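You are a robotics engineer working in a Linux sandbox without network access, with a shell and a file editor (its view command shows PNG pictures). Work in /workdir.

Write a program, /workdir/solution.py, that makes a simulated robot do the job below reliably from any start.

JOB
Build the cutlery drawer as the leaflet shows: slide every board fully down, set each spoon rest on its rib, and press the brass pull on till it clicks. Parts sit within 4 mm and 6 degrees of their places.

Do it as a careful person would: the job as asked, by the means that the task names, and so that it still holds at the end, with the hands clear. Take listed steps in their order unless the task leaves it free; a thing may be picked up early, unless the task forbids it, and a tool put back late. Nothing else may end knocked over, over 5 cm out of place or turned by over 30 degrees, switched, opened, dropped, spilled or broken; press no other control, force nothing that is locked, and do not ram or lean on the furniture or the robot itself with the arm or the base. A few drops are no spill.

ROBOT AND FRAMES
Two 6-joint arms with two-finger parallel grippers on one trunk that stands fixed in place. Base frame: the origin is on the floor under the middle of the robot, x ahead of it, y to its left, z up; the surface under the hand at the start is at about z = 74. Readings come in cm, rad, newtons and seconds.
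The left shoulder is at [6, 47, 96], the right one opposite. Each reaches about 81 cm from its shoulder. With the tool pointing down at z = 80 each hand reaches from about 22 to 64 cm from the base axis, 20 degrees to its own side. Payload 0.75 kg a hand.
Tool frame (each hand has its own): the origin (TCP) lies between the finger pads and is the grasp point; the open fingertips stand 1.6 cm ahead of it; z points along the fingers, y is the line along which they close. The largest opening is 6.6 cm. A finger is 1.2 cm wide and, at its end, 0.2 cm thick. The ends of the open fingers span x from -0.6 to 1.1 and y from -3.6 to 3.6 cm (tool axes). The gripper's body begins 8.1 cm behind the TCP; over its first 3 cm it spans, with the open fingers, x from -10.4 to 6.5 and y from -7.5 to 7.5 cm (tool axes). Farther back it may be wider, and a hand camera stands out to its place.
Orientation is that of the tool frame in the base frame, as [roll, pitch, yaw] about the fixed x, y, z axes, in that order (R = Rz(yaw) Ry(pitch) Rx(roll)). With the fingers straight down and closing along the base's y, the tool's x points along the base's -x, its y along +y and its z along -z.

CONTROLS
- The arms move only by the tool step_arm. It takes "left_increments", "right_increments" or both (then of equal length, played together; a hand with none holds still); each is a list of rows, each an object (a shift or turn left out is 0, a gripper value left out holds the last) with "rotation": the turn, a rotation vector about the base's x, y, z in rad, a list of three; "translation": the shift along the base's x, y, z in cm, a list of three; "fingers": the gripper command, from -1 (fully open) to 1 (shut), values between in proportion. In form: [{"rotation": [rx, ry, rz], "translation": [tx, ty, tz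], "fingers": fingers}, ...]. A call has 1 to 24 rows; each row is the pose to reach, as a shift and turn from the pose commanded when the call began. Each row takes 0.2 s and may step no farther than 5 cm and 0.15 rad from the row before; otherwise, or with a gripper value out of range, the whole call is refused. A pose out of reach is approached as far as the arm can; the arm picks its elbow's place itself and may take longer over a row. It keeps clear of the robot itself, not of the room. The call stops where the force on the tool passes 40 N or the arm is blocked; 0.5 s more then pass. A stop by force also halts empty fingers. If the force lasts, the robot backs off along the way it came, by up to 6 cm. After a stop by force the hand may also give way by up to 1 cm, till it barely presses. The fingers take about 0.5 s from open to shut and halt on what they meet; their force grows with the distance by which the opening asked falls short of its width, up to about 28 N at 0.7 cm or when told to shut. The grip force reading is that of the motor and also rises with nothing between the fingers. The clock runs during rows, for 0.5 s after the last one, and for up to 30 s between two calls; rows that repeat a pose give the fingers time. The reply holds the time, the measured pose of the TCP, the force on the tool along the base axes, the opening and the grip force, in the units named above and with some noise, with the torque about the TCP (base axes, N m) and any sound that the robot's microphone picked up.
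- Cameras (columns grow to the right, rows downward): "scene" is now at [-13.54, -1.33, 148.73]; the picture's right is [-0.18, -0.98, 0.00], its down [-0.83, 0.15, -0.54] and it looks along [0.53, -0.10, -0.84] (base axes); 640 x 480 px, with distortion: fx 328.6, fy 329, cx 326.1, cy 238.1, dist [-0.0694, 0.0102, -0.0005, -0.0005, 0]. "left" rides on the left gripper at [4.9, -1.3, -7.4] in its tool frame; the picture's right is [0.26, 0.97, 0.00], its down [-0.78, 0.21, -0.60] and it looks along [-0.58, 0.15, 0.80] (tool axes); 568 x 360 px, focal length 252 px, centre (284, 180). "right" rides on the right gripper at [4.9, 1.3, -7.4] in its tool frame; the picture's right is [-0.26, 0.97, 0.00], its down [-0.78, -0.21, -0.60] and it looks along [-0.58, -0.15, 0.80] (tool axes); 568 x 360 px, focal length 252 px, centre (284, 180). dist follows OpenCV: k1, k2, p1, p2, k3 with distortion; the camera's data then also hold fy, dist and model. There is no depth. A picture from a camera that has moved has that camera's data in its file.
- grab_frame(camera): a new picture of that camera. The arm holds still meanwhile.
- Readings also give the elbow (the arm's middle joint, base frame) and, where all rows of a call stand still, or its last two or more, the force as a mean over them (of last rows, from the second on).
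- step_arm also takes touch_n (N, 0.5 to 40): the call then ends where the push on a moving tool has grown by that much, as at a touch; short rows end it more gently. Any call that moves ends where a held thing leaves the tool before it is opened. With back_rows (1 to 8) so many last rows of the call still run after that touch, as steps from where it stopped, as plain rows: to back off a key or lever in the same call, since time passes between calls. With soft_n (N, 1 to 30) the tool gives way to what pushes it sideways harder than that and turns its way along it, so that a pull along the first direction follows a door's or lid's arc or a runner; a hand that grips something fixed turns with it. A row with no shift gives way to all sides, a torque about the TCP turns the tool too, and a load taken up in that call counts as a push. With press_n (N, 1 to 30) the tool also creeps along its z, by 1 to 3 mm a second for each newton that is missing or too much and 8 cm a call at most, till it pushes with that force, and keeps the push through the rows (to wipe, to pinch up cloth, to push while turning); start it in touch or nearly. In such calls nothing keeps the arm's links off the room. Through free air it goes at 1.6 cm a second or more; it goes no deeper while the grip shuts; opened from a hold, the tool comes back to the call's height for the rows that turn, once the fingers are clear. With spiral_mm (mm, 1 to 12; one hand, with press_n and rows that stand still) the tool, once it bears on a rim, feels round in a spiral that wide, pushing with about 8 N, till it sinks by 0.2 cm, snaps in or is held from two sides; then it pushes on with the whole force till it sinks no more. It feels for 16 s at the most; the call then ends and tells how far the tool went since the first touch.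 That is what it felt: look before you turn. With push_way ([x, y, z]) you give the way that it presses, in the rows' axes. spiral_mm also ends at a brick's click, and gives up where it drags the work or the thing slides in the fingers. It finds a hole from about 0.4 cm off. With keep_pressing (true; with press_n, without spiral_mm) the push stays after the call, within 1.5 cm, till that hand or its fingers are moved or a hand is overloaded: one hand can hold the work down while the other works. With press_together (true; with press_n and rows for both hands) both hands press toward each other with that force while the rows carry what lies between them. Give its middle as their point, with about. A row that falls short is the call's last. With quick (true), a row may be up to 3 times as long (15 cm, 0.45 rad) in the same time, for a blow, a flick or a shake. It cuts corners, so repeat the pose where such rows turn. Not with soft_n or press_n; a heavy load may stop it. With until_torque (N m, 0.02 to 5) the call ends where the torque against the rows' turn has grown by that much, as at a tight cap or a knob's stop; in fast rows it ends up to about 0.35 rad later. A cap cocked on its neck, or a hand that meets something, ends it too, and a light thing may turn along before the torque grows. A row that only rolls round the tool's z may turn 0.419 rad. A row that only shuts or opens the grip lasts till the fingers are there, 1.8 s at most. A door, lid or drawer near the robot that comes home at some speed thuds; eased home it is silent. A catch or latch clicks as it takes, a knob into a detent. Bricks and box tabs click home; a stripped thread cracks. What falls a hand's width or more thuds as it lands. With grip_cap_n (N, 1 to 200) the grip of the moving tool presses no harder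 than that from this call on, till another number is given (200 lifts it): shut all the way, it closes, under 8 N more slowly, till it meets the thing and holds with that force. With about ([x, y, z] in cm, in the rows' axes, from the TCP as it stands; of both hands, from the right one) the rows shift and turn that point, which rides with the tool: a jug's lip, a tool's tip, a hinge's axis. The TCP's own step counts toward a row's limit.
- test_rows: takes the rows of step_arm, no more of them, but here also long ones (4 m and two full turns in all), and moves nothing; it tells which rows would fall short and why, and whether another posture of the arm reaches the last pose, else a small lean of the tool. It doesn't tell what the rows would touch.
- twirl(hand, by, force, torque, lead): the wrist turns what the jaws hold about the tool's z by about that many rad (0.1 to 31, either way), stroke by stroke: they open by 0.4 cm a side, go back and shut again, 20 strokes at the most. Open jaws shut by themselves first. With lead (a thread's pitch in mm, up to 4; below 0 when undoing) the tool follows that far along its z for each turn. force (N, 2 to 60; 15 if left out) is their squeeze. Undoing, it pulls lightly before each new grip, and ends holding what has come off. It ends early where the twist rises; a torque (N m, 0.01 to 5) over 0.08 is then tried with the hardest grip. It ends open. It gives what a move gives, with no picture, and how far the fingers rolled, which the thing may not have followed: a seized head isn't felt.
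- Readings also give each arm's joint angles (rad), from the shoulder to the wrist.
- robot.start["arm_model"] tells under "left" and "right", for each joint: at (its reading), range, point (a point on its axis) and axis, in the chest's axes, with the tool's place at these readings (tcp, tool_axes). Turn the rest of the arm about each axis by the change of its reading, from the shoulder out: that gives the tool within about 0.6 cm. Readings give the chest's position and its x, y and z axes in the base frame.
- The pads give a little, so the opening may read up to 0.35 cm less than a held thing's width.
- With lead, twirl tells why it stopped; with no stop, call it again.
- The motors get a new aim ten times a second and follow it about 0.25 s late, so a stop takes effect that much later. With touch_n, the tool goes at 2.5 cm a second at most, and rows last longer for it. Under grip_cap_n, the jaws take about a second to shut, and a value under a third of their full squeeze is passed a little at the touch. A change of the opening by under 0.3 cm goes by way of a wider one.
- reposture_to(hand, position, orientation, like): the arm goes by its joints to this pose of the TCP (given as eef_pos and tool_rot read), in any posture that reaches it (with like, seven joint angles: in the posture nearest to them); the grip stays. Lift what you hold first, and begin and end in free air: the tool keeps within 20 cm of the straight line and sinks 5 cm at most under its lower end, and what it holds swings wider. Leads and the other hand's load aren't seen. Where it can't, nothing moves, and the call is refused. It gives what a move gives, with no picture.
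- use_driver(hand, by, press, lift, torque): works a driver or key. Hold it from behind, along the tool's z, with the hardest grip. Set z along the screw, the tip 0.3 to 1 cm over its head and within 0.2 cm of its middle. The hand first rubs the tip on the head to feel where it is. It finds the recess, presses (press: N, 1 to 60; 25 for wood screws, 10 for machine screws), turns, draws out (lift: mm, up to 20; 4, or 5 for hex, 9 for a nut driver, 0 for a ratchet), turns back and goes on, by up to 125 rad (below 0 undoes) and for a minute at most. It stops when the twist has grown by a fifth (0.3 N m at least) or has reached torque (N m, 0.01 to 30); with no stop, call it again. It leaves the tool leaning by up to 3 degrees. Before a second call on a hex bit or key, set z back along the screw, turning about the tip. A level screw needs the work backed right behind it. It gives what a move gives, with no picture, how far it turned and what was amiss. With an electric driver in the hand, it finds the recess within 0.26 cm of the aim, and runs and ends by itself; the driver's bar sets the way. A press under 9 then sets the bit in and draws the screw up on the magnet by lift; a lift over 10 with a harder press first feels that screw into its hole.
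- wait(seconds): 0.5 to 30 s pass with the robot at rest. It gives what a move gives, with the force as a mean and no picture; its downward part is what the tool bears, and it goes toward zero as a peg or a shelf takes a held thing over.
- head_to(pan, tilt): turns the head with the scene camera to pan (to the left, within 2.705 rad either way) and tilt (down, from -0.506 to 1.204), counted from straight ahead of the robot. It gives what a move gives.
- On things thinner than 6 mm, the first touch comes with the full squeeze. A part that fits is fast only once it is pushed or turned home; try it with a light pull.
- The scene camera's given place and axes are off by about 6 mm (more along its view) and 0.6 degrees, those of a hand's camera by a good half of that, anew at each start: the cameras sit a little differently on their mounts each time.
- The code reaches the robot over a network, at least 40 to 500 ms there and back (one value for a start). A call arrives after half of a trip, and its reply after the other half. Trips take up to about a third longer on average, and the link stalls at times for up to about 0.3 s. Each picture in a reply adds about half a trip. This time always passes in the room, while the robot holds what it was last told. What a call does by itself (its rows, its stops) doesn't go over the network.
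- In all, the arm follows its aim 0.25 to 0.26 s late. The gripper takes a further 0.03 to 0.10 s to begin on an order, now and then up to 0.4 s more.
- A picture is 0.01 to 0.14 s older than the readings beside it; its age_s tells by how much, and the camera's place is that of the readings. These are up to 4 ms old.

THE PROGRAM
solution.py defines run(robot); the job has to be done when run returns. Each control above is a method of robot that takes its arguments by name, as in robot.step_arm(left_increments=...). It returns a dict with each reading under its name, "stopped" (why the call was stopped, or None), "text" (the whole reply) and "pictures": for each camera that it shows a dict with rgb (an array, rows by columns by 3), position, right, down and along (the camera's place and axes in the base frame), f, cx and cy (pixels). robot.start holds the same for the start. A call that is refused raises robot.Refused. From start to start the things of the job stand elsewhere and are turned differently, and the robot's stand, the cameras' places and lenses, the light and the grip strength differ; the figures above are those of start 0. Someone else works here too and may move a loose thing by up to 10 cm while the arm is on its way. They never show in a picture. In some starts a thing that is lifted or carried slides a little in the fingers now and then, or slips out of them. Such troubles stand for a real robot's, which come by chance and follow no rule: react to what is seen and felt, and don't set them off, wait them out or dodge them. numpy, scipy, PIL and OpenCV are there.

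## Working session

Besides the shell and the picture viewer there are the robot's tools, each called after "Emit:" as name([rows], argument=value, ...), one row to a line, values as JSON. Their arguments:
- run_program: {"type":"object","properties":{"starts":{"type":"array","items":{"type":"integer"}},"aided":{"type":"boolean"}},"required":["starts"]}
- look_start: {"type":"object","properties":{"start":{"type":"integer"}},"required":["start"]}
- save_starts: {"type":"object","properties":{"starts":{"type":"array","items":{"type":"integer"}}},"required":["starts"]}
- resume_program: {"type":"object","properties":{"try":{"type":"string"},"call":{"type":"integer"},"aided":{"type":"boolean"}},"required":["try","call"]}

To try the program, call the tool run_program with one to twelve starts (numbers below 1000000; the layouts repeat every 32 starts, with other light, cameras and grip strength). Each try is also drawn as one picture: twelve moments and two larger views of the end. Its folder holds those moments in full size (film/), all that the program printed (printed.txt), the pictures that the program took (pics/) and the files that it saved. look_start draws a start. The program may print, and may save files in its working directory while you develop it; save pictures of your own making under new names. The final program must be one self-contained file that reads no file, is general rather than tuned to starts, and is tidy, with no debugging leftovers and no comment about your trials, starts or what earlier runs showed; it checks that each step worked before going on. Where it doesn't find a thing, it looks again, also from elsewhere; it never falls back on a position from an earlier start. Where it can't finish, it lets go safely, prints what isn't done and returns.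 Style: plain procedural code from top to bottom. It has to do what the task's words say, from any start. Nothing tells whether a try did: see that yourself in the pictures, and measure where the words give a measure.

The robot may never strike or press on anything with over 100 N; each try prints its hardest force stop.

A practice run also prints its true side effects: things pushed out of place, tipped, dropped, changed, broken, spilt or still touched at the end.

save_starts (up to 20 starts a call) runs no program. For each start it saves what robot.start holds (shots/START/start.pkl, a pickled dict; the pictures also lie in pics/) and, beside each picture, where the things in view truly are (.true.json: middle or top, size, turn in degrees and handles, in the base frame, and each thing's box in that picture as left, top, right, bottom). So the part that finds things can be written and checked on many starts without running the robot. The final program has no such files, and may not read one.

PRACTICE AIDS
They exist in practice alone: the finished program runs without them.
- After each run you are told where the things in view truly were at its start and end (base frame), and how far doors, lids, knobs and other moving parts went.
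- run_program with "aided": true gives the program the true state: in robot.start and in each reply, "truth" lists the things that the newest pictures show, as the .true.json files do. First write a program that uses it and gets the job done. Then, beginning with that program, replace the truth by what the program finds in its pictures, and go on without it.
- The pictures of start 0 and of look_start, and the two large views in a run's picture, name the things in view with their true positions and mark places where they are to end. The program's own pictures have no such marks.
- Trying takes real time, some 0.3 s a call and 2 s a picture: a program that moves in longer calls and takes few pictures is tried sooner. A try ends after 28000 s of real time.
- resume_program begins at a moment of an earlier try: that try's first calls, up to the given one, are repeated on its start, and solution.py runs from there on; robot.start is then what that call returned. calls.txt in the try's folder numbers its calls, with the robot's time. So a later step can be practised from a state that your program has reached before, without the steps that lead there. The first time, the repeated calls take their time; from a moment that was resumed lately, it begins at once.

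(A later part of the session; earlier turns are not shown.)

```bash
cd /workdir && cat src/h_skills.py src/j_survey.py
```

```text
# ------------------------------------------------------------------ taking hold

def lift(hand, height, opening=None):
    """Raises the hand straight up as far as the arm allows, and from the shoulder beyond that."""
    top = place(W.arm[hand])[2, 3] + height
    for _ in range(3):
        T = place(W.arm[hand])
        rise = top - T[2, 3]
        if rise < 1.2:
            break
        straight = max([z for z in np.linspace(0, rise, 8) if joints_for(hand, shift(z=z) @ T)[1] > -0.3], default=0)
        path = line(hand, W.arm[hand], shift(z=straight) @ T, 1.0)
        drive(hand, path + [raised(path[-1], z / 50) for z in np.arange(1, rise - straight + 0.5)], opening)


def let_go(hand, opening):
    set_fingers(hand, opening)
    W.held[hand] = None
    fade(W.hand[hand], np.eye(4), 0.5, SLACK)


def grasp(hand, thing, grip):
    """Brings the fingers round the thing, by sight, and shuts them. Tells whether they hold it."""
    (W.width[hand], opening), expected = jaws(thing.kind, grip), place(thing)
    over = carry(expected, thing.shape.outline)[:, 2].max() - (expected @ grip)[2, 3] + 2.4
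    if not travel(hand, above(hand, expected @ grip, over + 3), opening):
        return False
    if abs(W.opening[hand] - opening) > 0.3:
        set_fingers(hand, opening)
    for height in (over, 0):
        look(hand)
        seen = any(map(is_seen, in_shell())) or not height if thing is W.shell else is_seen(thing)
        if not seen or np.linalg.norm(offset(expected, place(thing)) * [1, 1, 1, 8, 8, 8]) > 3:
            thing.sure = seen
            lift(hand, 3)
            return False
        T = shift(z=height) @ place(thing) @ grip
        glide(hand, W.hand[hand], T)
        settle(hand, W.hand[hand], T, spread((0.25, 0.15, 0.25), (1.5, 2, 1.2)), 2)
    set_fingers(hand, 0)
    if holds(hand):
        return True
    let_go(hand, opening)
    lift(hand, over + 2)
    thing.sure = False
    return False


def holds(hand):
    return abs(W.opening[hand] + 0.12 - W.width[hand]) < 0.3


def take_up(way):
    """Lifts the part that the fingers have shut on. Tells whether it has come along."""
    hand, part = way.hand, way.part
    rise = 8.5 - carry(part.T, part.shape.outline)[:, 2].min() if part.parent is W.shell else 5
    attach(part, W.hand[hand])
    W.held[hand] = part
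    lift(hand, rise)
    loosen(part, spread((0.12, 0.4, 0.12), (4, 2, 3)), way.grip)
    closing = np.abs(way.grip[:3, 1]) > 0.5
    constrain(part, W.hand[hand], inv(way.grip), spread(np.where(closing, 0.1, 3), np.where(closing, 30, 0.8)))
    look(hand)
    return holds(hand)


def pick(way):
    return grasp(way.hand, way.part, way.grip) and take_up(way)


def stand(way, opening):
    """Stands the held part on the table and opens the fingers so far."""
    hand, part = way.hand, way.part
    if not travel(hand, above(hand, way.target @ inv(part.T), 5)) or not holds(hand):
        return False
    for height in (1.2, -0.1):
        allow_motion(part, 0.7)
        look(hand)
        glide(hand, part, shift(z=height) @ way.target, 0.4, free=height > 0)
    attach(part, None)
    let_go(hand, opening)
    put(part, None, shift(*(place(part) - way.target)[:2, 3]) @ way.target, spread((0.4, 0.4, 0.05), (0.5, 0.5, 4)), upright=True)
    return True


def set_down(way):
    if not stand(way, jaws(way.part.kind, way.grip)[1]):
        return False
    lift(way.hand, 6)
    look(way.hand)
    way.part.sure, way.part.fallen = is_seen(way.part), way.target[2, 2] < 0.5 or not is_seen(way.part)
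    return True


def regrip(way):
    """Takes a part anew that has shifted in the fingers; meanwhile it stands on the table between them."""
    hand, part = way.hand, way.part
    aside = place_aside(part, [(hand, inv(part.T), 4)])
    if aside and stand(aside, W.width[hand] + 0.6):
        glide(hand, W.hand[hand], place(part) @ way.grip, 0.4)
        set_fingers(hand, 0)
        take_up(way)
    return holds(hand)


def press(hand, point, depth, force, sways=()):
    """Pushes straight down on a point, with these sways of the joints till something clicks, and eases off again.

    Each joint is commanded on by as much as it gives."""
    q, T, clicks = true_joints(hand), place(W.hand[hand]), W.clicks
    give = -force * joint_twists(hand, q, point)[2] / STIFFNESS
    pressed = joints_to(hand, W.hand[hand], shift(z=-depth) @ T) + give
    drive(hand, np.linspace(q, pressed, 9)[1:], free=False)
    for sway in sways:
        if W.clicks == clicks:
            drive(hand, pressed + sway, free=False)
    eased = true_joints(hand)
    drive(hand, np.linspace(eased + give, eased, 5)[1:], free=False)


def poke(thing, spot, depth, force):
    """Presses down on a spot of a thing with the shut fingertips."""
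    choices = list(itertools.product(range(4), range(-36, 37, 12)))
    turns = np.array([pose(rot_z(yaw_of(place(thing)) + k * QUARTER) @ rot_y(np.radians(180 + lean))) @ shift(-0.19, 0, -1.62)
                      for k, lean in choices])
    costs = np.array([(lean / 27) ** 2 + 0.5 * (k % 2 == 0) for k, lean in choices])
    tools = shift(*carry(place(thing), spot)) @ turns
    quality = np.array([grip_quality(hand, shift(z=0.5) @ tools, 0, obstacles(but=[thing])) for hand in HANDS])
    side, k = np.unravel_index(np.where(quality > 0, np.sqrt(np.clip(quality, 0, 4)) - costs, -9).argmax(), quality.shape)
    hand = HANDS[side]
    if quality[side, k] <= 0 or not travel(hand, above(hand, tools[k], 5)):
        return
    look(hand)
    set_fingers(hand, 0.15)
    for height in (1.5, 0.4):
        T = shift(*carry(place(thing), spot) + height * UP) @ turns[k]
        glide(hand, W.hand[hand], T, 0.6)
        settle(hand, W.hand[hand], T, spread((0.2, 0.2, 0.3), 3), 2)
        look(hand)
    press(hand, carry(place(thing), spot), depth + 0.4, force)
    glide(hand, W.hand[hand], shift(z=1.5) @ T, 0.25)
    lift(hand, 5)
    set_fingers(hand, 6.6)


# ------------------------------------------------------------------ sliding the shell

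def drag(hand, path):
    """Leads the gripped shell along the path by sight. Returns the step of the path that it has come to."""
    shell, at, stalled, lead = W.shell, 0, 0, np.zeros(2)
    grip = place_in(W.hand[hand], shell)
    while stalled < 7:
        before, tool = place(shell), place(W.hand[hand])
        T = path[min(at + 2, len(path) - 1)] @ grip
        T[:3, :3] = rot_z(np.clip(wrap(yaw_of(tool @ inv(grip)) - yaw_of(before)), -0.5, 0.5)) @ T[:3, :3]
        T[:2, 3] += lead + np.clip(tool - before @ grip, -1, 1)[:2, 3]
        if joints_for(hand, T)[1] < -0.2 or not glide(hand, W.hand[hand], T, 0.8, free=False):
            break
        lead = np.clip(0.7 * (T - place(W.hand[hand]))[:2, 3], -2.5, 2.5)
        carried = place(W.hand[hand]) @ inv(tool) @ before
        shell.T = flat(*carried[:2, 3], yaw_of(carried), before[2, 3])
        loosen(shell, spread((0.6, 0.6, 0.02), (0.1, 0.1, 3.5)), upright=True)
        look('scene', in_shell())
        look(hand, in_shell())
        misses = [np.linalg.norm(offset(place(shell), T) * [1, 1, 0, 0, 0, 14]) for T in path[at:at + 4]]
        at, stalled = at + np.argmin(misses), 0 if np.argmin(misses) else stalled + 1
        if at == len(path) - 1 or W.opening[hand] < 0.6:
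            break
    glide(hand, W.hand[hand], pose((place(shell) @ grip)[:3, :3], place(W.hand[hand])[:3, 3]), free=False)
    return at


def slide_shell(path):
    """Slides the shell along the path, with a new grip where need be. Tells whether it has come to the end."""
    for _ in range(5):
        hold = hold_on_shell(path)
        if hold is None:
            return False
        hand, grip, last = hold
        park(OTHER[hand])
        if not grasp(hand, W.shell, grip):
            return False
        path = path[drag(hand, path[:last + 1]):]
        let_go(hand, GRIP_SPOTS['shell'][4])
        lift(hand, 5)
        allow_motion(W.shell, 0.5)
        look(hand, in_shell())
        path[0] = place(W.shell)
        if len(path) < 3:
            return True
    return False


# ------------------------------------------------------------------ getting to know the scene

WHOLE_TABLE = (20, 76, -68, 46)
FIRM = (0.03, 0.2)             # play in height and lean of what stands right on the table


def aim_head(pan, tilt):
    W.robot.head_to(pan=pan, tilt=tilt)
    picture = W.robot.grab_frame(camera='scene')['pictures']['scene']
    put(W.camera['scene'], None, camera_pose(picture), SCENE_MOUNT)
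    return make_view('scene', picture['rgb'])


def list_things():
    W.shell = new_thing('shell')
    W.missing = [W.shell]
    for kind, slots in RACK_SLOTS.items():
        W.missing.append(new_thing(kind))
        for board, y in slots:
            put(new_thing(board), W.missing[-1], shift(0, y, 0.6), spread((0.3, 0.06, 0.03), (1, 0.1, 0.3)))
    W.missing += [new_thing(kind) for kind in ['leaflet', 'front', 'pull'] + ['spoon rest'] * 4 + ['stand']]


def search(thing, view, area=WHOLE_TABLE, least=0.6):
    """Searches a picture for a thing, in the ways in which it may stand or lie."""
    kind = thing.kind
    if kind in RACK_SLOTS:
        return find(thing, view, headings(12, 3), (30, 62, 8, 50) if kind == 'left rack' else (30, 62, -55, -12), FIRM, 0.5)
    if kind == 'leaflet':
        return find(thing, view, [T @ LEAFLET_LEAN for T in headings(36, 3, -90)], (58, 84, -24, 18), (0.3, 2), 0.45)
    if kind == 'stand':
        return find(thing, view, headings(30, 10), (20, 45, -45, -20), FIRM, 0.62)
    play = (1, 6) if thing.fallen else {'shell': FIRM, 'spoon rest': FIRM, 'pull': (0.5, 3)}.get(kind, (0.4, 1))
    found = find(thing, view, resting(kind, thing.fallen), area, play, 0.45 if kind == 'shell' else least)
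    thing.sure = found and kind in ('shell', 'spoon rest') and not thing.fallen and thing.share > 0.7 and thing.lead > 0.05
    return found


def peer(hand, point, distances, liking, margin=3):
    """Takes a picture of a point from the clear posture that is liked best."""
    joints = viewpoints(hand, np.array([point]), distances, 200)
    joints = joints[arm_room(hand, joints) > margin] if len(joints) else joints
    for q in sorted(joints, key=liking, reverse=True)[:4]:
        if travel(hand, q, 6.6):
            return take_view(hand)
    return None


def hand_near(point):
    hand = 'left' if point[1] > 0 else 'right'
    return OTHER[hand] if W.held[hand] else hand


def eye_at(hand, q):
    return (tool_at(hand, q) @ W.camera[hand].T)[:3, 3]


def calibrate_arm(hand):
    """Finds the offsets of an arm's joints from looks at the things, with the forearm rolled this way and that."""
    wanted, done = [thing for thing in movables() if thing.sure or thing is W.shell], 0
    point = place(W.shell)[:3, 3] * [1, 0.5, 1] - [0, 10 * MIRROR[hand], 0]

    def liking(q):
        return np.log(1 + len(edges_in_view(hand, q, wanted)[2].uv)) - abs(q[3] - (0, 1, -1)[done])

    for _ in range(7):
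        view = peer(hand, point, (30, 44), liking, 7)
        done += view is not None and fit_afresh(view, wanted, 0.66)
        if done == 3:
            break
    park(hand)
    return done > 0


def inspect(thing):
    """Looks at a thing from close by, till it is clear that it is there and which way round it stands."""
    hand, votes = hand_near(place(thing)[:3, 3]), []
    for _ in range(5):
        T = place(thing)
        point, axis = carry(T, thing.shape.middle), T[:3, int(thing.shape.radius > 5)]

        def liking(q):
            sight = point - eye_at(hand, q)
            count = len(edges_in_view(hand, q, [thing])[2].uv)
            return np.log(1 + count) + 4 * min(abs(sight @ axis) / np.linalg.norm(sight), 0.8) + 0.25 * W.random.normal()

        view = peer(hand, point, np.array([13, 22]) + thing.shape.radius, liking)
        if view is None:
            continue
        match(view, [other for other in movables() if other.sure])
        if not search(thing, view, around(point, 7), 0.65):
            return False
        votes.append((place(thing), thing.lead))
        if sum(lead if turned_apart(thing.kind, U, place(thing)) < 0.25 else -lead for U, lead in votes) > 0.11:
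            break
    thing.sure = True
    return True


def in_sight(eye, points):
    far = np.linalg.norm(points - eye, axis=1)
    return cast(bodies(), eye, (points - eye) / far[:, None])[0] > far


def hunt(thing, last_seen):
    """Searches for a part with the hands' cameras: near where it was last seen, and where the head can't see."""
    points = np.pad(pixel_grid(W.table_edge - 2, -66, 72, 44, 2).reshape(-1, 2), ((0, 0), (0, 1)), constant_values=TABLE_Z + 1.2)
    points = points[room(np.pad(points, ((0, 0), (0, 1)))[:, None], obstacles(), 0) > 0]
    chance = np.where(in_sight(place(W.camera['scene'])[:3, 3], points), 0.1, 1)
    chance /= 1 + (np.linalg.norm(points - last_seen, axis=1) / 15) ** 2
    near = cdist(points, points, 'chebyshev') < 11
    for _ in range(8):
        best = np.argmax(near @ chance)
        hand, spot = hand_near(points[best]), np.flatnonzero(near[best])
        view = peer(hand, points[best], np.array([24, 34]) + thing.shape.radius,
                    lambda q: in_sight(eye_at(hand, q), points[spot]) @ chance[spot])
        chance[spot] *= np.where(in_sight(eye_at(hand, true_joints(hand)), points[spot]), 0.05, 0.5)
        if view is not None:
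            match(view, movables())
            if search(thing, view, around(points[best], 12), 0.65) and inspect(thing):
                return True
    return False


def find_again(thing):
    """Searches for a thing that isn't where it was taken to be."""
    last_seen = place(thing)[:3, 3]
    lose(thing)
    for hand in HANDS:
        park(hand)
    view = take_view('scene')
    match(view, movables())
    if any(search(thing, view, area) and inspect(thing) for area in (around(last_seen, 15), WHOLE_TABLE)):
        return True
    return hunt(thing, last_seen)


def survey():
    """Finds all the things and the errors of both arms. Tells whether the work can begin."""
    for hand in HANDS:
        fit_afresh(make_view(hand, W.robot.start['pictures'][hand]['rgb']), [W.hand[hand]], 0.78)
    for hand in HANDS:
        park(hand)
    list_things()
    for pan, tilt in ((-0.15, 0.9), (0.1, 1.0), (-0.35, 1.0)):
        view = aim_head(pan, tilt)
        W.table_edge = table_edge(view)
        if movables():
            match(view, movables())
        for least in (0.75, 0.6):
            for thing in list(W.missing):
                search(thing, view, least=least if thing.kind == 'spoon rest' else 0.6)
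        if not any(thing.kind in ('shell', *RACK_SLOTS) for thing in W.missing):
            break
    else:
        return False
    if not all([calibrate_arm(hand) for hand in HANDS]):
        return False
    for thing in [thing for thing in W.things if not thing.sure]:
        inspect(thing)
    for thing in [thing for thing in W.missing if thing.kind not in FIXED]:
        hunt(thing, np.array([45, -40, TABLE_Z]))
    return W.shell in W.things
```

```bash
cd /workdir && cat src/i_seat.py src/y_run.py
```

```text
# ------------------------------------------------------------------ leading a part to its seat

GUIDES = {'long divider': 'end board', 'cross divider': 'long divider', 'spoon rest': 'long divider'}


def seated(kind):
    return [thing for thing in W.things if thing.kind == kind and thing.seat is not None]


def seat_pose(way):
    """Where the part has to end; the parts that hold it may lie a little off their own seats."""
    kind, goal = way.part.kind, way.goal.copy()
    if kind == 'pull':
        return place(seated('front')[0]) @ inv(SEATS['front'][0]) @ goal
    if kind in GUIDES:
        guides, marks = seated(GUIDES[kind]), [(-9, 0, 3), (9, 0, 3)]
        points = np.vstack([carry(guide.T, marks) for guide in guides])
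        meant = np.vstack([carry(SEATS[guide.kind][guide.seat], marks) for guide in guides])
        slope, aside = np.polyfit(meant[:, 0], (points - meant)[:, 1], 1)
        goal[1, 3] += (aside + slope * goal[0, 3]) * min((10.6 - abs(goal[1, 3])) / 5.1, 1)
        goal = goal @ pose(rot_z(slope * (kind == 'long divider')))
    return place(W.shell) @ goal


def standoff(way):
    """How far along and across the part comes down beside its seat, so as to pass the tabs or a wall."""
    if way.part.kind == 'spoon rest' and abs(way.goal[1, 3]) > LONG_Y[2]:
        return -0.45 * np.sign(way.goal[1, 3] * way.goal[1, 0]), 0
    return 0, -0.7 * (way.part.kind == 'front')


def misfit(way):
    """Shift and turn of the part from its seat; the shift along it is taken a little above its lower edge."""
    miss = offset(seat_pose(way), place(way.part))
    return miss + [1.2 * miss[4], 0, 0, 0, 0, 0]


def end_heights(way):
    half = way.part.shape.high[0]
    return carry(inv(seat_pose(way)) @ place(way.part), [(-half, 0, 0), (half, 0, 0)])[:, 2]


def gauge(way, touched=0.0, own=False):
    """Looks at the held part. If it has touched, it may have turned in the fingers and pushed the others."""
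    allow_motion(way.part, touched)
    for thing in in_shell():
        allow_motion(thing, touched * (0.1 if thing is W.shell else 0.3))
    for camera in (way.hand, OTHER[way.hand])[1 - own:]:
        look(camera, [way.part] + in_shell())


def joint_moves(way, moves):
    """Turns of the joints for moves (along, across, up, turn) of the part. Sideways only the wrist moves: the rest sticks."""
    hand, T, q = way.hand, place(way.part), true_joints(way.hand)
    J = np.kron(np.eye(2), rot_z(-yaw_of(T))) @ joint_twists(hand, q, carry(T, (0, 0, 1.2)))
    joints, moves = np.zeros((4, 6)), np.array(moves)
    joints[[0, 1, 3], 3:] = np.linalg.inv(J[[0, 1, 5], 3:]).T
    drop = min(moves[:, 2].min(), -0.3)
    joints[2] = (joints_to(hand, way.part, shift(z=drop) @ T) - q) / drop
    return moves @ joints


def trim(way, moves):
    drive(way.hand, true_joints(way.hand) + joint_moves(way, moves), free=False)


def ramp(move, count):
    return np.outer(np.arange(1, count + 1) / count, move)


def wave(count, period):
    return np.sin(2 * np.pi * np.arange(1, count + 1) / period)


def lower(way, height, stride=0.4, free=False, aside=(0, 0)):
    """Takes the part squarely to this height over its seat."""
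    glide(way.hand, way.part, seat_pose(way) @ shift(*aside, height), stride, free=free)


def hover(way, height, aside):
    """Brings the part, from above, squarely to this height over its seat."""
    for _ in range(3):
        miss = misfit(way) - [*aside, height, 0, 0, 0]
        if (np.abs(miss) < spread((0.35, 0.35, 0.45), (1.5, min(8 / way.part.shape.high[0], 1.5), 3))).all():
            break
        if miss[2] < 0.6:
            lower(way, height + 0.9, 0.4, True, aside)
        lower(way, height, 0.25, True, aside)
        gauge(way)


def sink(way, level, swings, aside=(0, 0)):
    """Lowers the part slowly past a level at which it may catch, swinging it by so much along, across and at its ends."""
    top, (along, across, ends), count = min(level + 0.3, misfit(way)[2]), swings, 36
    start = np.r_[aside, top, 0] - misfit(way)[[0, 1, 2, 5]]
    rows = start + np.c_[along * wave(count, 18), across * wave(count, 12), np.linspace(0, level - 0.45 - top, count),
                         ends / way.part.shape.high[0] * wave(count, 12)]
    trim(way, np.vstack([ramp(start, int(abs(start[2]) / 0.2) + 2), rows, rows[-1] + ramp([0, 0, -0.45, 0], 4)]))
    gauge(way, 1)
    return end_heights(way).max() < level - 0.45


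def centre(way, tolerance):
    """Sets a part midway between the ends of its play."""
    for _ in range(3):
        miss = misfit(way)[0]
        if abs(miss) < tolerance:
            break
        trim(way, ramp([-miss, 0, 0, 0], 2))
        gauge(way, 0.2)


def view_afresh(way):
    """Looks at the held part from another side, and from yet others till it is seen."""
    for touched in (0, 1, 2):
        watch(OTHER[way.hand], way.part, anew=True)
        gauge(way, touched, own=True)
        if is_seen(way.part):
            break


def withdraw(way, height):
    """Takes the part up to this height over its seat for another try."""
    glide(way.hand, way.part, shift(z=height - end_heights(way).min()) @ place(way.part), 0.4)
    gauge(way, 0.7)


# ------------------------------------------------------------------ putting each kind of part in

def enter(way, level, aside):
    """Lowers both ends of a board past the mouths of their grooves."""
    half = way.part.shape.high[0]
    sink(way, level, (0, 0, 0.25), aside)
    for _ in range(3):
        heights, miss = end_heights(way) - level, misfit(way)
        side = np.sign(heights[0] - heights[1])
        astray = miss[1] + side * half * miss[5]
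        if heights.max() < -0.5 or heights.min() > -0.35 or heights.min() < -0.2 * half or abs(astray) > 0.3:
            break
        swing = 0.15 / half * wave(24, 12) - miss[5] / 2
        pushed = ramp([0.15 * side - miss[0], -astray / 2, 0, 0], 6)[np.arange(24).clip(0, 5)]
        trim(way, pushed + np.c_[np.linspace(0, 0.1 * side, 24), -side * half * swing, np.linspace(0, -0.4, 24), swing])
        gauge(way, 1)
    return end_heights(way).max() < level - 0.5


def slide_down(way, height):
    """Takes a board that has entered its grooves down to this height. Tells whether it has come there."""
    lower(way, min(end_heights(way).min() - 0.3, ENTRY[way.part.kind] - 2), 0.25)
    gauge(way, 0.7)
    for limit in (1.1, 2.5, 3.5):
        if end_heights(way).max() > ENTRY[way.part.kind] - limit:
            return False
        lower(way, height)
        gauge(way, 0.5, own=True)
        if end_heights(way).max() < height + 0.6:
            return abs(misfit(way)[1]) < 0.35
    return False


def put_board(way, aside):
    if not enter(way, ENTRY[way.part.kind], aside) or not slide_down(way, 0.55):
        return False
    centre(way, 0.045 if way.part.kind == 'long divider' else 0.07)
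    trim(way, ramp([0, 0, -misfit(way)[2], 0], 4))
    return True


def put_cross(way, aside):
    """Into the grooves of the walls, then into the slots of the long dividers, then with its own slots over these."""
    if not enter(way, ENTRY[way.part.kind], aside):
        return False
    for level in (4.8, 2.4):
        for _ in range(2):
            if end_heights(way).min() > level + 0.9:
                lower(way, level + 0.5, 0.3)
            if end_heights(way).max() < level - 0.45 or sink(way, level, (0.2, 0.1, 0.05)):
                break
        else:
            return False
    lower(way, -0.2, 0.3)
    gauge(way, 0.5)
    return end_heights(way).max() < 0.5


def put_rest(way, aside):
    """In between the long dividers, then over its rib."""
    if not sink(way, ENTRY['spoon rest'], (0.15, 0, 0), aside):
        return False
    lower(way, 1.4, 0.3)
    watch(OTHER[way.hand], way.part)
    gauge(way, 0.5, own=True)
    for attempt in range(4):
        if misfit(way)[2] > 2.5:
            break
        sink(way, 0.6, (0, 0.12, 0), aside * attempt)
        if misfit(way)[2] < 0.25:
            return True
        withdraw(way, 1.6)
    return False


def put_front(way, aside):
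    """With its back against the tabs, then down till they are in its channels."""
    lower(way, ENTRY['front'] + 0.8, 0.25, aside=aside + [0, 0.05])
    gauge(way, 0.3)
    for push in (0.15, 0.25, 0.35):
        entered = sink(way, ENTRY['front'], (0.15, 0, 0.15), aside + [0, push])
        if entered or end_heights(way).min() < ENTRY['front'] - 1.3:
            break
    if not entered or abs(misfit(way)[1]) + abs(misfit(way)[5]) * 11 > 0.42:
        return False
    lower(way, 0, 0.25)
    gauge(way, 0.5, own=True)
    return end_heights(way).max() < 1.8 and abs(misfit(way)[1]) + abs(misfit(way)[5]) * 11 < 0.55


def put_pull(way, aside):
    """Its legs over the front's edge, then pressed on and rubbed to and fro till it clicks into its recess."""
    clicks = W.clicks
    sink(way, ENTRY['pull'], (0, 0.1, 0), aside)
    for force in (5, 7, 9, 11):
        if W.clicks > clicks or misfit(way)[2] > ENTRY['pull'] - 0.15 or abs(misfit(way)[1]) > 0.3:
            break
        centre(way, 0.06)
        sways = [joint_moves(way, np.outer(wave(count, count), [width, 0, 0, 0])) for width, count in ((0.35, 14), (0.7, 20))]
        if W.clicks == clicks:
            press(way.hand, place(way.part)[:3, 3], misfit(way)[2], force, sways)
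            gauge(way, 1, own=True)
    return W.clicks > clicks


PUT = {'end board': put_board, 'long divider': put_board, 'cross divider': put_cross, 'spoon rest': put_rest,
       'front': put_front, 'pull': put_pull}


def grip_will_do(way):
    """Whether the hand can take the part all the way to its seat, as it now lies in the fingers."""
    tool = seat_pose(way) @ inv(way.part.T)
    spheres = moved(tool, hand_spheres(way.hand, W.opening[way.hand]))
    return ease_at(way.hand, tool[None], ENTRY[way.part.kind] + 1)[0] > -0.7 and room(spheres[None], obstacles())[0] > -0.25


def put_in(way):
    level = ENTRY[way.part.kind]
    for attempt in range(6):
        if not holds(way.hand) or not is_seen(way.part) or not grip_will_do(way):
            break
        hover(way, level + 1, standoff(way))
        if PUT[way.part.kind](way, W.random.normal(size=2) * 0.04 * min(attempt, 3)):
            return True
        withdraw(way, level + 1.8)
        if attempt % 2 or not is_seen(way.part):
            view_afresh(way)
    return False


def leave(way):
    """Lets go of the part where it is in the shell, and takes the hand away."""
    hand, part = way.hand, way.part
    part.seat, part.home = way.seat, inv(place(W.shell)) @ seat_pose(way)
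    attach(part, W.shell)
    let_go(hand, GRIP_SPOTS[part.kind][3] + 1.1)
    lift(hand, max(8.7 - place_in(W.hand[hand], W.shell)[2, 3], 0) + 4)
    set_fingers(hand, 6.6)


def sits(way):
    """Checks from two sides that the part is all the way down; it may have dropped to its seat, or stayed where it was."""
    part, half = way.part, way.part.shape.high[0]
    for attempt in range(3):
        watch(OTHER[way.hand], part, attempt > 0)
        views, start, results = [take_view(hand) for hand in (way.hand, OTHER[way.hand])], snapshot(), []
        for T in (part.home, part.T):
            restore(start)
            put(part, W.shell, T, spread((0.2, 0.1, 0.3), (1.5, min(12 / half, 4), min(5 / half, 2))))
            shares = []
            for view in views:
                match(view, in_shell())
                shares += [part.share] * (part.share is not None)
            results.append((np.mean(shares or 0), snapshot()))
        part.share, state = max(results, key=lambda result: result[0])
        restore(state)
        if is_seen(part):
            return end_heights(way).max() < 0.3 and (np.abs(misfit(way)) < spread(0.4, 6)).all()
    return False


def make_sure(way):
    """Presses on a part that has stayed too high. If it still doesn't sit, it counts as loose again."""
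    part = way.part
    for force in (6, 14, None):
        if sits(way):
            return True
        heights = end_heights(way)
        if force is None or not is_seen(part) or heights.max() < 0.2 or np.abs(misfit(way)[:2]).max() > 0.5:
            break
        spot = np.clip((heights[1] - heights[0]) / heights.max(), -0.75, 0.75) * part.shape.high[0]
        poke(part, (spot, 0, part.shape.high[2]), heights.max(), force)
    part.seat, part.sure = None, is_seen(part)
    return False


def bring(way):
    """Carries the part over its seat, and has the other hand look at it from two sides."""
    hand, part, level = way.hand, way.part, ENTRY[way.part.kind]
    T = seat_pose(way) @ shift(*standoff(way), level + 1) @ inv(part.T)
    if not grip_will_do(way) or not travel(hand, above(hand, T, max(3.5, 9.5 - level - way.goal[2, 3]))):
        return False
    allow_motion(part, 1.2)
    for attempt in range(3):
        if not holds(hand):
            return False
        watch(OTHER[hand], part, attempt > 0)
        gauge(way, 0.7 * attempt, own=attempt > 0)
        if (part.share or 0) > FOUND + 0.08:
            break
    W.shell.sure = is_seen(W.shell)
    if not is_seen(part) or not W.shell.sure:
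        return False
    lower(way, level + 1.1, 0.4, True, standoff(way))
    view_afresh(way)
    return True




# ------------------------------------------------------------------ the job

def take_stock():
    """Looks over the table with the hands out of the way, and searches for what isn't where it was taken to be."""
    for hand in HANDS:
        park(hand)
    look('scene')
    for thing in movables():
        thing.sure &= thing.seat is not None or thing.share is None or thing.share > 0.3
    due = [thing for thing in W.missing if thing.kind in SEATS or thing is W.shell]
    for thing in [thing for thing in movables() if not thing.sure] + due:
        find_again(thing)


def get_rid_of(way):
    """Empties the hand after a failure: what it still holds is set down, and what it has lost will be searched for."""
    hand, part = way.hand, way.part
    if W.held[hand] and holds(hand):
        aside = place_aside(part, [(hand, inv(part.T), 4)])
        if aside and set_down(aside):
            return
        glide(hand, part, shift(z=TABLE_Z - carry(place(part), part.shape.outline)[:, 2].min()) @ place(part), 0.5, free=False)
    if W.held[hand]:
        attach(part, None)
        part.sure, part.fallen = False, True
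        lose(part)
        let_go(hand, 6.6)
        lift(hand, 5)


def fit_part(way):
    if pick(way):
        for _ in range(3):
            if bring(way) and put_in(way):
                leave(way)
                return make_sure(way)
            if not holds(way.hand) or not W.shell.sure and not find_again(W.shell):
                break
            if np.linalg.norm(offset(inv(way.part.T), way.grip) / spread(0.8, 8)) > 1 and not regrip(way):
                break
    get_rid_of(way)
    return False


def prospect(way, due):
    """How well the work could go on with a thing set aside in this way; it is something if a due part gets free."""
    start = snapshot()
    put(way.part, None, way.target, np.zeros(6))
    score = better_shell_path()[1]
    if not np.isfinite(score):
        score = 5 * any(way_aside(part) for part in due if part is not way.part)
    restore(start)
    return score


def make_room(least=-np.inf):
    """Sets aside what helps the most: the part that is due if it lies badly, or something in the way."""
    parts = open_jobs()[0][2]
    if parts[0].kind == 'pull' and 0.8 < place(parts[0])[2, 2] < 0.97 and W.setbacks % 4 < 2:
        poke(parts[0], (0, 0.3, 1.6), 0.4, 2)
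        return inspect(parts[0]) and place(parts[0])[2, 2] > 0.97
    loose = [thing for thing in movables() if thing.seat is None and thing is not W.shell
             and (thing.kind in ('spoon rest', 'pull', 'front') or thing.parent is not None and thing.parent is W.shell)]
    ways = [way for way in map(way_aside, loose) if way]
    for way in ways:
        away = min(np.linalg.norm(place_in(way.part, part)[:3, 3]) for part in parts)
        way.value = prospect(way, parts) - 2 * way.part.moves - 3 * (way.part.kind == 'front') - 0.03 * away
    way = max(ways, key=lambda way: way.value, default=None)
    if way is None or way.value < least:
        return False
    way.part.moves += 1
    done = pick(way) and set_down(way)
    get_rid_of(way)
    return done


def build():
    """Goes through the leaflet. Before each part it slides the shell or clears the way where that is needed."""
    slides, cleared = 0, False
    for _ in range(60):
        take_stock()
        if W.shell not in W.things or not open_jobs() or not open_jobs()[0][2] or W.setbacks > 7:
            return
        way = best_way()
        value = way.value if way else 0
        if way and way.part.kind == 'front':
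            value = min(value, max([later.values.max() for later in ways_to_seat(open_jobs()[1])], default=0))
        path, score = better_shell_path() if value < 5.8 and slides < (4 if way is None else 1) else (None, 0)
        if path is not None and len(path) > 2:
            slides += 1
            W.setbacks += not slide_shell(path)
        elif way is None:
            slides = 0
            W.setbacks += 2 - make_room()
        elif value < 4.2 and not cleared and make_room(better_shell_path()[1] + 2):
            slides, cleared = 0, True
        elif fit_part(way):
            slides, cleared, W.setbacks = 0, False, 0
        else:
            W.setbacks += 1


def run(robot):
    begin(robot)
    try:
        if survey():
            build()
    except robot.Refused as refusal:
        print('The robot refused a command:', refusal)
    for hand in HANDS:
        if W.held[hand]:
            get_rid_of(SimpleNamespace(hand=hand, part=W.held[hand]))
        park(hand)
    undone = [f'{len(seats)} x {kind}' for kind, seats, _ in open_jobs()]
    print('Not done: ' + ', '.join(undone) if undone else 'The drawer is built.')
```

```bash
cd /workdir && cat src/dev.py exp.py; cat sh.sh ev.sh lk.py tf.py; cat sim.py
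```

```text
# ================================================================== DEV
import pickle, time, json, os, sys, traceback
np.set_printoptions(precision=2,suppress=True,linewidth=170)
def overlay(view,wanted=None,scale=2,gap=3):
    view.T=place(W.camera[view.name]); im=cv2.resize(np.clip(view.image[:,:,::-1],0,255).astype(np.uint8),None,fx=scale,fy=scale,interpolation=cv2.INTER_CUBIC)
    S=edge_samples(view,bodies(),wanted or (W.things+([W.hand[view.name]] if view.name in HANDS else [])),gap)
    if len(S.uv):
        ok=attraction(*edge_profiles(view,S,3),1.3)[0][:,6]>0.25
        for (u,v),o in zip(S.uv,ok): cv2.circle(im,(int(round(((u+.5)*scale-.5)*16)),int(round(((v+.5)*scale-.5)*16))),9,(0,255,0) if o else (0,0,255),-1,cv2.LINE_AA,4)
    return im
NAMES={'drawer shell':'shell','grooved end board':'end board','long divider':'long divider','cross divider':'cross divider','spoon rest':'spoon rest','drawer front':'front','edge pull':'pull','drawer leaflet':'leaflet'}
def truth_pose(t):
    k=NAMES[t['name']]; yaw=np.radians(t['yaw']); sh=SHAPES[k]; c=t['centre']
    if k in('end board','cross divider','spoon rest','front','pull'): yaw+=np.pi/2
    if k=='leaflet': return pose(rot_z(yaw)@LEAFLET_LEAN[:3,:3],c)@shift(z=-14.85)
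    return pose(rot_z(yaw),c)@shift(*-sh.middle)
def layout_truth(s):
    th={}
    for c in ['scene','left','right']:
        for t in json.load(open(f'/workdir/shots/{s%32}/pics/000_{c}.true.json'))['things']: th[(t['name'],tuple(t['centre']))]=t
    return [t for t in th.values() if t['name'] in NAMES]
def add_thing(kind,parent,T,sigma):
    t=new_thing(kind); put(t,parent,T,sigma,upright=True); W.things.append(t); return t
def things_from_truth(s):
    T=layout_truth(s); x=[t for t in T if t['name']=='long divider'][0]['centre'][0]
    for t in T: add_thing(NAMES[t['name']],None,truth_pose(t),spread((.3,.3,.03),(.3,.3,1.5)))
    for k,p in (('left rack',(x,28.5)),('right rack',(x+3,-34.2)),('stand',(x-14,-32.2))): add_thing(k,None,flat(*p,0),spread((.3,.3,.03),(.1,.1,1)))
    W.shell=[t for t in W.things if t.kind=='shell'][0]; W.table_edge=x-20
def now(): return W.reply['time_s']
def P(*a): print(f'[{now():.0f}]',*a,file=open('log.txt','a') if getattr(W,'robot',None) and hasattr(W,'calls') else sys.stdout)
def mm(x): return '['+' '.join(f'{v:.1f}' for v in np.r_[x[:3]*10,np.degrees(x[3:])])+']'
def dump():
    d={k:v for k,v in vars(W).items() if k not in('robot','reply')}; d['reply']={k:v for k,v in W.reply.items() if k not in('pictures',)}; return d
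def save(tag):
    pickle.dump(dump(),open(f'ck_{tag}.pkl','wb')); P('CHECKPOINT',tag,'call',W.calls)
def load(f,robot=None):
    vars(W).clear(); vars(W).update(pickle.load(open(f,'rb'))); W.robot=robot and counted(robot)
    for t in W.things: t.shape=SHAPES[t.kind]
def counted(robot):
    def wrap_(name):
        def f(**k):
            r=getattr(robot,name)(**k); W.calls+=1
            if 'truth' in r and r['truth']: W.truth=r['truth']['things'] if isinstance(r['truth'],dict) else r['truth']
            if name=='grab_frame': W.rgb=r['pictures'][k['camera']]['rgb']
            if name=='step_arm' and (r['stopped'] or 'out of reach' in r['text']): P('STOP',r['stopped'],[l for l in r['text'].split('\n') if 'reach' in l])
            if 'heard' in r['text']: P('SOUND',[l for l in r['text'].split('\n') if 'heard' in l],r.get('heard'))
            return r
        return f
    return SimpleNamespace(start=robot.start,Refused=robot.Refused,**{n:wrap_(n) for n in('step_arm','grab_frame','head_to','wait','test_rows','reposture_to')})
SHORT={'shell':'S','end board':'E','long divider':'L','cross divider':'C','spoon rest':'r','front':'F','pull':'P'}
_match=match
def match(view,wanted):
    if hasattr(W,'calls'):
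        d=dump(); d['things_wanted']=wanted; d['camera_name']=view.name
        for t in W.things: t.shape=None
        pickle.dump(d,open(f'look{W.calls:04d}.pkl','wb'))
        for t in W.things: t.shape=SHAPES[t.kind]
    lost=_match(view,wanted)
    if hasattr(W,'calls'):
        P(f'  look#{W.calls}',view.name,' '.join(f'{SHORT.get(t.kind,t.kind)}{t.share*100:.0f}' for t in wanted if t.share is not None),f's{getattr(view,"surprise",0):.1f} m{view.mean*100:.0f}','' if lost else 'REJECT')
    return lost
def relook(f):
    load(f); return make_view(W.camera_name,W.rgb),W.things_wanted
def true_of(thing):
    c=carry(place(thing),thing.shape.middle); L=[t for t in getattr(W,'truth',[]) if NAMES.get(t['name'])==thing.kind]
    return min(L,key=lambda t:np.linalg.norm(c-t['centre'])) if L else None
def true_err(thing):
    t=true_of(thing)
    return 'no truth' if t is None else f"err {(carry(place(thing),thing.shape.middle)-t['centre'])*10} yaw {np.degrees(wrap(yaw_of(place(thing))-yaw_of(truth_pose(t)))):.1f} tilt {t['tilt']}"
def traced(name):
    f=globals()[name]
    def g(*a,**k):
        t=time.process_time(); r=f(*a,**k); P(name,*[x if isinstance(x,str) else getattr(x,'kind','') for x in a],'->',r if isinstance(r,(bool,np.bool_,int,np.integer,str)) or r is None else type(r).__name__,f'cpu {time.process_time()-t:.1f}'); return r
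    globals()[name]=g
def start_number(): return int(os.getcwd().split('start')[-1].split('_')[0])
def dev_begin(robot):
    begin(robot); W.calls=0; W.robot=counted(robot)
def state(tag,way):
    part=way.part; h=part.shape.high[0]; e=(carry(inv(seat_pose(way))@place(part),[(-h,0,0),(h,0,0)])-[(-h,0,0),(h,0,0)])*10
    o=offset(inv(way.grip),place_in(part,W.hand[way.hand]))
    P(tag,f'x {misfit(way)[0]*10:.1f} y {e[0,1]:.1f} {e[1,1]:.1f} z {e[0,2]:.1f} {e[1,2]:.1f} roll {np.degrees(misfit(way)[3]):.1f} inhand {np.degrees(o[4]):.1f} sh {part.share or 0:.2f}',W.reply[way.hand+'_force'])
_gauge=gauge
def gauge(way,*a,**k):
    _gauge(way,*a,**k); state(' '+sys._getframe(1).f_code.co_name+'<'+sys._getframe(2).f_code.co_name[:9],way)
def true_in_shell(thing):
    t,s=true_of(thing),true_of(W.shell)
    return 'no truth' if t is None or s is None else f"true in shell {carry(inv(truth_pose(s)),t['centre'])} tilt {t['tilt']} est {carry(place_in(thing,W.shell),thing.shape.middle)}"
for n in ('pick','slide_shell','better_shell_path','bring','enter','put_in','leave','set_down','inspect','hunt','find_again','calibrate_arm','press','way_aside','poke','make_room','make_sure','get_rid_of','regrip'): traced(n)
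def layout_err(thing,s):
    L=[truth_pose(t) for t in layout_truth(s) if NAMES[t['name']]==thing.kind]; T=place(thing)
    if not L: return '-'
    U=min(L,key=lambda U:np.linalg.norm((U-T)[:2,3])); a=np.degrees(wrap(yaw_of(T)-yaw_of(U)))
    if thing.kind=='spoon rest': a=(a+90)%180-90
    return '%.0f,%.0f,%.0f,%.0f°'%(*(T-U)[:3,3]*10,a)
_find=find
def find(thing,view,*a,**k):
    if hasattr(W,'calls') and view.name!='scene': pickle.dump((dump(),view.name,thing,a,k),open(f'find{W.calls:04d}.pkl','wb'))
    r=_find(thing,view,*a,**k); P('  find',view.name,thing.kind,f'{thing.share:.2f}/{thing.lead:.2f}',r,place(thing)[:2,3].round(0),layout_err(thing,getattr(W,'layout',None) or start_number()) if r else ''); return r
_fit_afresh=fit_afresh
def fit_afresh(view,wanted,e):
    if hasattr(W,'calls') and W.calls: pickle.dump((dump(),view.name,wanted),open(f'fresh{W.calls:04d}.pkl','wb'))
    r=_fit_afresh(view,wanted,e); P('  afresh',view.name,r,(W.arm[view.name].T*1000).round(0),W.q[view.name][3].round(1)); return r
def report():
    s=start_number()
    P(' '.join(t.kind[:2]+' '+layout_err(t,s) for t in W.things if t.kind in ('shell','front','pull','spoon rest')))
    P('missing',[t.kind for t in W.missing],'edge',W.table_edge,'offs',[(W.arm[h].T*1000).round(0) for h in HANDS])
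_survey,_fit_part,_sits,_begin,_slide,_run=survey,fit_part,sits,begin,slide_shell,run
def begin(robot):
    _begin(robot); W.calls=0; W.robot=counted(robot); W.t0=time.time()
def survey():
    ok=_survey(); report(); save('s'); return ok
def fit_part(way):
    P('WAY',way.part.kind,way.hand,way.seat,way.grip[:3,2:].T.ravel(),f'{way.value:.1f}','real',int(time.time()-W.t0)); W.way=way
    ok=_fit_part(way); save(str(sum(t.seat is not None for t in W.things))+('' if ok else f'f{W.setbacks}')); return ok
def sits(way):
    ok=_sits(way); P('SITS',ok,mm(misfit(way)),f'{way.part.share or 0:.2f}',true_in_shell(way.part) if hasattr(W,'truth') else ''); return ok
def slide_shell(path):
    ok=_slide(path); P('SHELL',place(W.shell)[:2,3].round(0),round(np.degrees(yaw_of(place(W.shell)))),'goal',path[-1][:2,3].round(0),round(np.degrees(yaw_of(path[-1])))); return ok
def run(robot):
    try: _run(robot)
    except Exception: P('CRASH',traceback.format_exc()); save('crash')
    P('END',[(k,s) for k,s,_ in open_jobs()])
#!/bin/sh
# sh.sh run [from to]: compact log
grep -v "look#\|CHECKP" /workdir/runs/$1*/log.txt -h | awk -F'[][]' -v a=${2:-0} -v b=${3:-99999} '$2>=a && $2<=b' | sed 's/ \[[-0-9., ]*\]$//; s/roll/r/; s/inhand/ih/; s/ cpu.*//; s/  */ /g' | cut -c1-140
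#!/bin/sh
./sh.sh $1 $2 $3 | grep "WAY\|SHELL\|False\|STOP\|find_again\|make_room\|withdraw\|regrip\|set_down\|CRASH\|poke\|bring -> F" | grep -v "find " | sed 's/\[ *[-0-9. ]*\] \([0-9.]*\) real.*/\1/; s/withdraw<\([a-z_]*\).*/wd/; s/ -> /:/' | cut -c1-60 | tr '\n' ';'; echo
from tf import *
# usage: lk.py run:call[:raw] ... ; shows fits
ims=[];lab=[]; sc=float(os.environ.get('S',1.3))
for a in sys.argv[1:]:
    p=a.split(':'); import glob; v,w=relook(glob.glob(f'runs/{p[0]}*/look{int(p[1]):04d}.pkl')[0]) if '_' in p[0] else relook(glob.glob(f'runs/{p[0]}_*/look{int(p[1]):04d}.pkl')[0])
    if 'pre' not in p: so._match(v,w)
    im=overlay(v,w,sc,5) if 'raw' not in p else cv2.resize(v.image[:,:,::-1].clip(0,255).astype(np.uint8),None,fx=sc,fy=sc,interpolation=cv2.INTER_CUBIC)
    ims.append(im); lab.append(a+' '+' '.join(f'{SHORT[t.kind]}{t.share*100:.0f}' for t in w if t.share is not None))
mont(ims,'v/a.png',int(os.environ.get('C',2)),labels=lab)
from solution import *
import solution as so
from mont import mont
def start(s): return SimpleNamespace(start=pickle.load(open(f'shots/{s}/start.pkl','rb')))
if __name__=='__main__':
  ims=[]
  for s in (0,23):
    r=start(s); begin(r)
    for h in HANDS:
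        v=make_view(h,r.start['pictures'][h]['rgb']); m0=W.camera[h].T.copy(); t=time.time()
        print(s,h,fit(v,[W.hand[h]]),W.camera[h].T[:3,3]-m0[:3,3],time.time()-t); ims.append(overlay(v,[W.hand[h]],1.4))
  mont(ims,'v/a.png',2)
# kinematic test of the planner
from tf import *
import core as co
def setup(s,seed):
    r=start(s); co.begin(r); W=co.W; W.random=np.random.default_rng(seed)
    T=layout_truth(s); x=[t for t in T if t['name']=='long divider'][0]['centre'][0]
    def add(k,U):
        t=co.new_thing(k); co.put(t,None,U,spread(.01,.01)); W.things.append(t)
    for t in T: add(NAMES[t['name']],truth_pose(t))
    for k,p in (('left rack',(x,28.5)),('right rack',(x+3,-34.2)),('stand',(x-14,-32.6))): add(k,flat(*p,0))
    W.shell=[t for t in W.things if t.kind=='shell'][0]; W.table_edge=x-17.3
    for h in HANDS: W.q[h]=PARKED.copy()
    return W
out=[]
def drive(hand,path,opening=None,free=True):
    W=co.W; W.q[hand]=np.array(path[-1]); 
    if opening is not None: W.opening[hand]=opening
    return True
def set_fingers(hand,o): co.W.opening[hand]=co.W.width[hand]-.12 if o==0 else o
def look(c,wanted=None):
    for t in wanted or co.W.things: t.share=1
    return True
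def park(h):
    if not co.travel(h,PARKED): out.append('NOPARK')
def put_in(way): co.lower(way,0); return True
def watch(hand,part,anew=False):
    if os.environ.get('WATCH') and not _watch(hand,part,anew): out.append('NOWATCH')
_watch=co.watch
def sits(way): return True
def logged(n,f):
    def g(*a): r=f(*a); out.append(n(r,*a)); return r
    return g
vars(co).update(drive=drive,set_fingers=set_fingers,look=look,park=park,put_in=put_in,watch=watch,sits=sits,inspect=lambda t:True)
co.fit_part=logged(lambda r,w:f"{SHORT[w.part.kind]}{w.hand[0]}{w.value:.1f}"+('' if r else '!!'),co.fit_part)
co.slide_shell=logged(lambda r,p:f"<{len(p)}:{p[-1][0,3]:.0f},{p[-1][1,3]:.0f},{np.degrees(yaw_of(p[-1])):.0f}>"+('' if r else '!!'),co.slide_shell)
co.set_down=logged(lambda r,w:f"aside({SHORT[w.part.kind]})"+('' if r else '!!'),co.set_down)
co.make_room=logged(lambda r,*a:'' if r else 'room!!',co.make_room)
for n in ('grasp','bring'): setattr(co,n,logged(lambda r,*a,n=n:'' if r else n+'!',getattr(co,n)))
if os.environ.get('DBG'):
    co.prospect=logged(lambda r,w,d:f"\n  [{SHORT[w.part.kind]} {co.place(w.part)[:2,3].round(0)}->{w.target[:2,3].round(0)} {r:.1f}]",co.prospect)
    co.way_aside=logged(lambda r,t:'' if r else f"\n  [{SHORT[t.kind]} none]",co.way_aside)
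if __name__=='__main__':
  for s in map(int,sys.argv[1:]):
    W=setup(s%32,s); out.clear(); t0=time.time()
    try: co.build()
    except Exception: out.append(traceback.format_exc())
    print(s,'OK' if not co.open_jobs() else 'FAIL',' '.join(o for o in out if o),f'{time.time()-t0:.0f}s',flush=True)
```

```bash
cd /workdir && ./ev.sh 033_start154 | cut -c1-200 | head -70
```

```text
[243] hunt spoon rest:False;[326] hunt spoon rest:False;[326] find_again spoon rest:False;[326] WAY end board left 1 6.9;[496] hunt spoon rest:False;[496] find_again spoon rest:False;[545] SHELL [38. 
```

```bash
cd /workdir && ./sh.sh 033_start154 0 330 | head -90
```

```text
[0] afresh left True [0. 0. 0. 0. 0. 0.] 0.0
[0] afresh right True [0. 0. 0. 0. 0. 0.] -0.0
[10] find scene shell 0.83/0.12 True [42. 7.] -1,3,0,-0°
[10] find scene left rack 0.82/0.12 True [39. 29.] -
[10] find scene right rack 0.83/0.12 True [ 42. -34.] -
[10] find scene leaflet 0.70/0.12 True [68. 6.] -
[10] find scene front 0.84/0.01 True [ 60. -28.] -1,1,0,1°
[10] find scene pull 0.78/0.01 True [ 26. -42.] 12,-4,4,-82°
[10] find scene spoon rest 0.89/0.00 True [ 38. -11.] 2,1,0,5°
[10] find scene spoon rest 0.90/0.04 True [ 27. -11.] 3,2,0,-4°
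[10] find scene spoon rest 0.86/0.12 True [ 29. -24.] 3,3,0,2°
[10] find scene spoon rest 0.63/0.08 False [0. 0.] 
[10] find scene stand 0.79/0.12 True [ 26. -32.] -
[10] find scene spoon rest 0.58/0.03 False [0. 0.] 
[37] afresh left True [-13. -3. -1. 25. 16. 67.] 0.0
[47] afresh left True [-9. 2. -7. 28. 17. 74.] 1.1
[64] afresh left True [-8. -0. -4. 27. 14. 75.] -1.1
[74] calibrate_arm left -> True
[85] afresh right True [-16. -3. -1. 22. 7. 3.] 0.0
[96] afresh right True [-11. -12. 14. 13. 6. 8.] 1.0
[106] afresh right True [ -7. -12. 9. 8. 5. 15.] -0.7
[116] calibrate_arm right -> True
[120] find right front 0.91/0.09 True [ 60. -28.] 1,-2,2,1°
[126] find right front 0.88/0.12 True [ 59. -28.] -4,-2,0,1°
[126] inspect front -> True
[136] find right pull 0.94/0.09 True [ 25. -41.] -2,1,-1,-1°
[149] find right pull 0.94/0.12 True [ 25. -42.] -4,-2,1,0°
[149] inspect pull -> True
[166] find right spoon rest 0.86/0.12 True [ 37. -11.] -3,1,-0,-0°
[166] inspect spoon rest -> True
[171] find right spoon rest 0.90/0.12 True [ 26. -11.] -2,1,-0,-0°
[171] inspect spoon rest -> True
[176] find right spoon rest 0.49/0.12 False [0. 0.] 
[182] find right spoon rest 0.52/0.05 False [0. 0.] 
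[194] find right spoon rest 0.31/0.04 False [0. 0.] 
[208] find right spoon rest 0.48/0.01 False [0. 0.] 
[215] find right spoon rest 0.52/0.12 False [0. 0.] 
[228] find right spoon rest 0.57/0.12 False [0. 0.] 
[236] find right spoon rest 0.50/0.12 False [0. 0.] 
[243] find right spoon rest 0.54/0.12 False [0. 0.] 
[243] hunt spoon rest -> False
[243] sh -1,-1,-0,-0° sp -1,-0,-0,-0° fr -2,-1,0,0° pu -2,-0,-1,0° sp -1,0,0,0° sp -1,1,0,-0°
[243] missing ['spoon rest'] edge 22.5 offs [array([-10., -2., -1., 27., 13., 73.]), array([-6., -7., 4., 10., 5., 15.])]
[252] find scene spoon rest 0.00/0.12 False [0. 0.] 
[252] find scene spoon rest 0.55/0.12 False [0. 0.] 
[260] find left spoon rest 0.41/0.02 False [0. 0.] 
[272] find right spoon rest 0.45/0.01 False [0. 0.] 
[279] find left spoon rest 0.50/0.11 False [0. 0.] 
[291] find right spoon rest 0.52/0.12 False [0. 0.] 
[302] find right spoon rest 0.44/0.12 False [0. 0.] 
[309] find right spoon rest 0.47/0.07 False [0. 0.] 
[316] find left spoon rest 0.48/0.00 False [0. 0.] 
[326] find right spoon rest 0.56/0.12 False [0. 0.] 
[326] hunt spoon rest -> False
[326] find_again spoon rest -> False
[326] WAY end board left 1 [ 0. 0. -1. -1.7 0. 4.2] 6.9 real 449
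```

```bash
cd /workdir && ls runs/033_start154 | head -20; ls runs/033_start154/pics | head -30; ls runs/033_start154/film
```

```text
calls.txt
ck_1.pkl
ck_1f0.pkl
ck_s.pkl
film
film.png
find0039.pkl
find0041.pkl
find0044.pkl
find0048.pkl
find0053.pkl
find0055.pkl
find0057.pkl
find0059.pkl
find0063.pkl
find0068.pkl
find0070.pkl
find0074.pkl
find0076.pkl
find0078.pkl
000_left.json
000_left.png
000_right.json
000_right.png
000_scene.json
000_scene.png
008_scene.json
008_scene.png
011_left.json
011_left.png
015_left.json
015_left.png
023_left.json
023_left.png
035_right.json
035_right.png
040_right.json
040_right.png
045_right.json
045_right.png
053_right.json
053_right.png
056_right.json
056_right.png
060_right.json
060_right.png
065_right.json
065_right.png
072_right.json
072_right.png
00_0s.png
01_64s.png
02_146s.png
03_243s.png
04_354s.png
05_524s.png
06_663s.png
07_765s.png
08_924s.png
09_1106s.png
10_1254s.png
11_1459s.png
```

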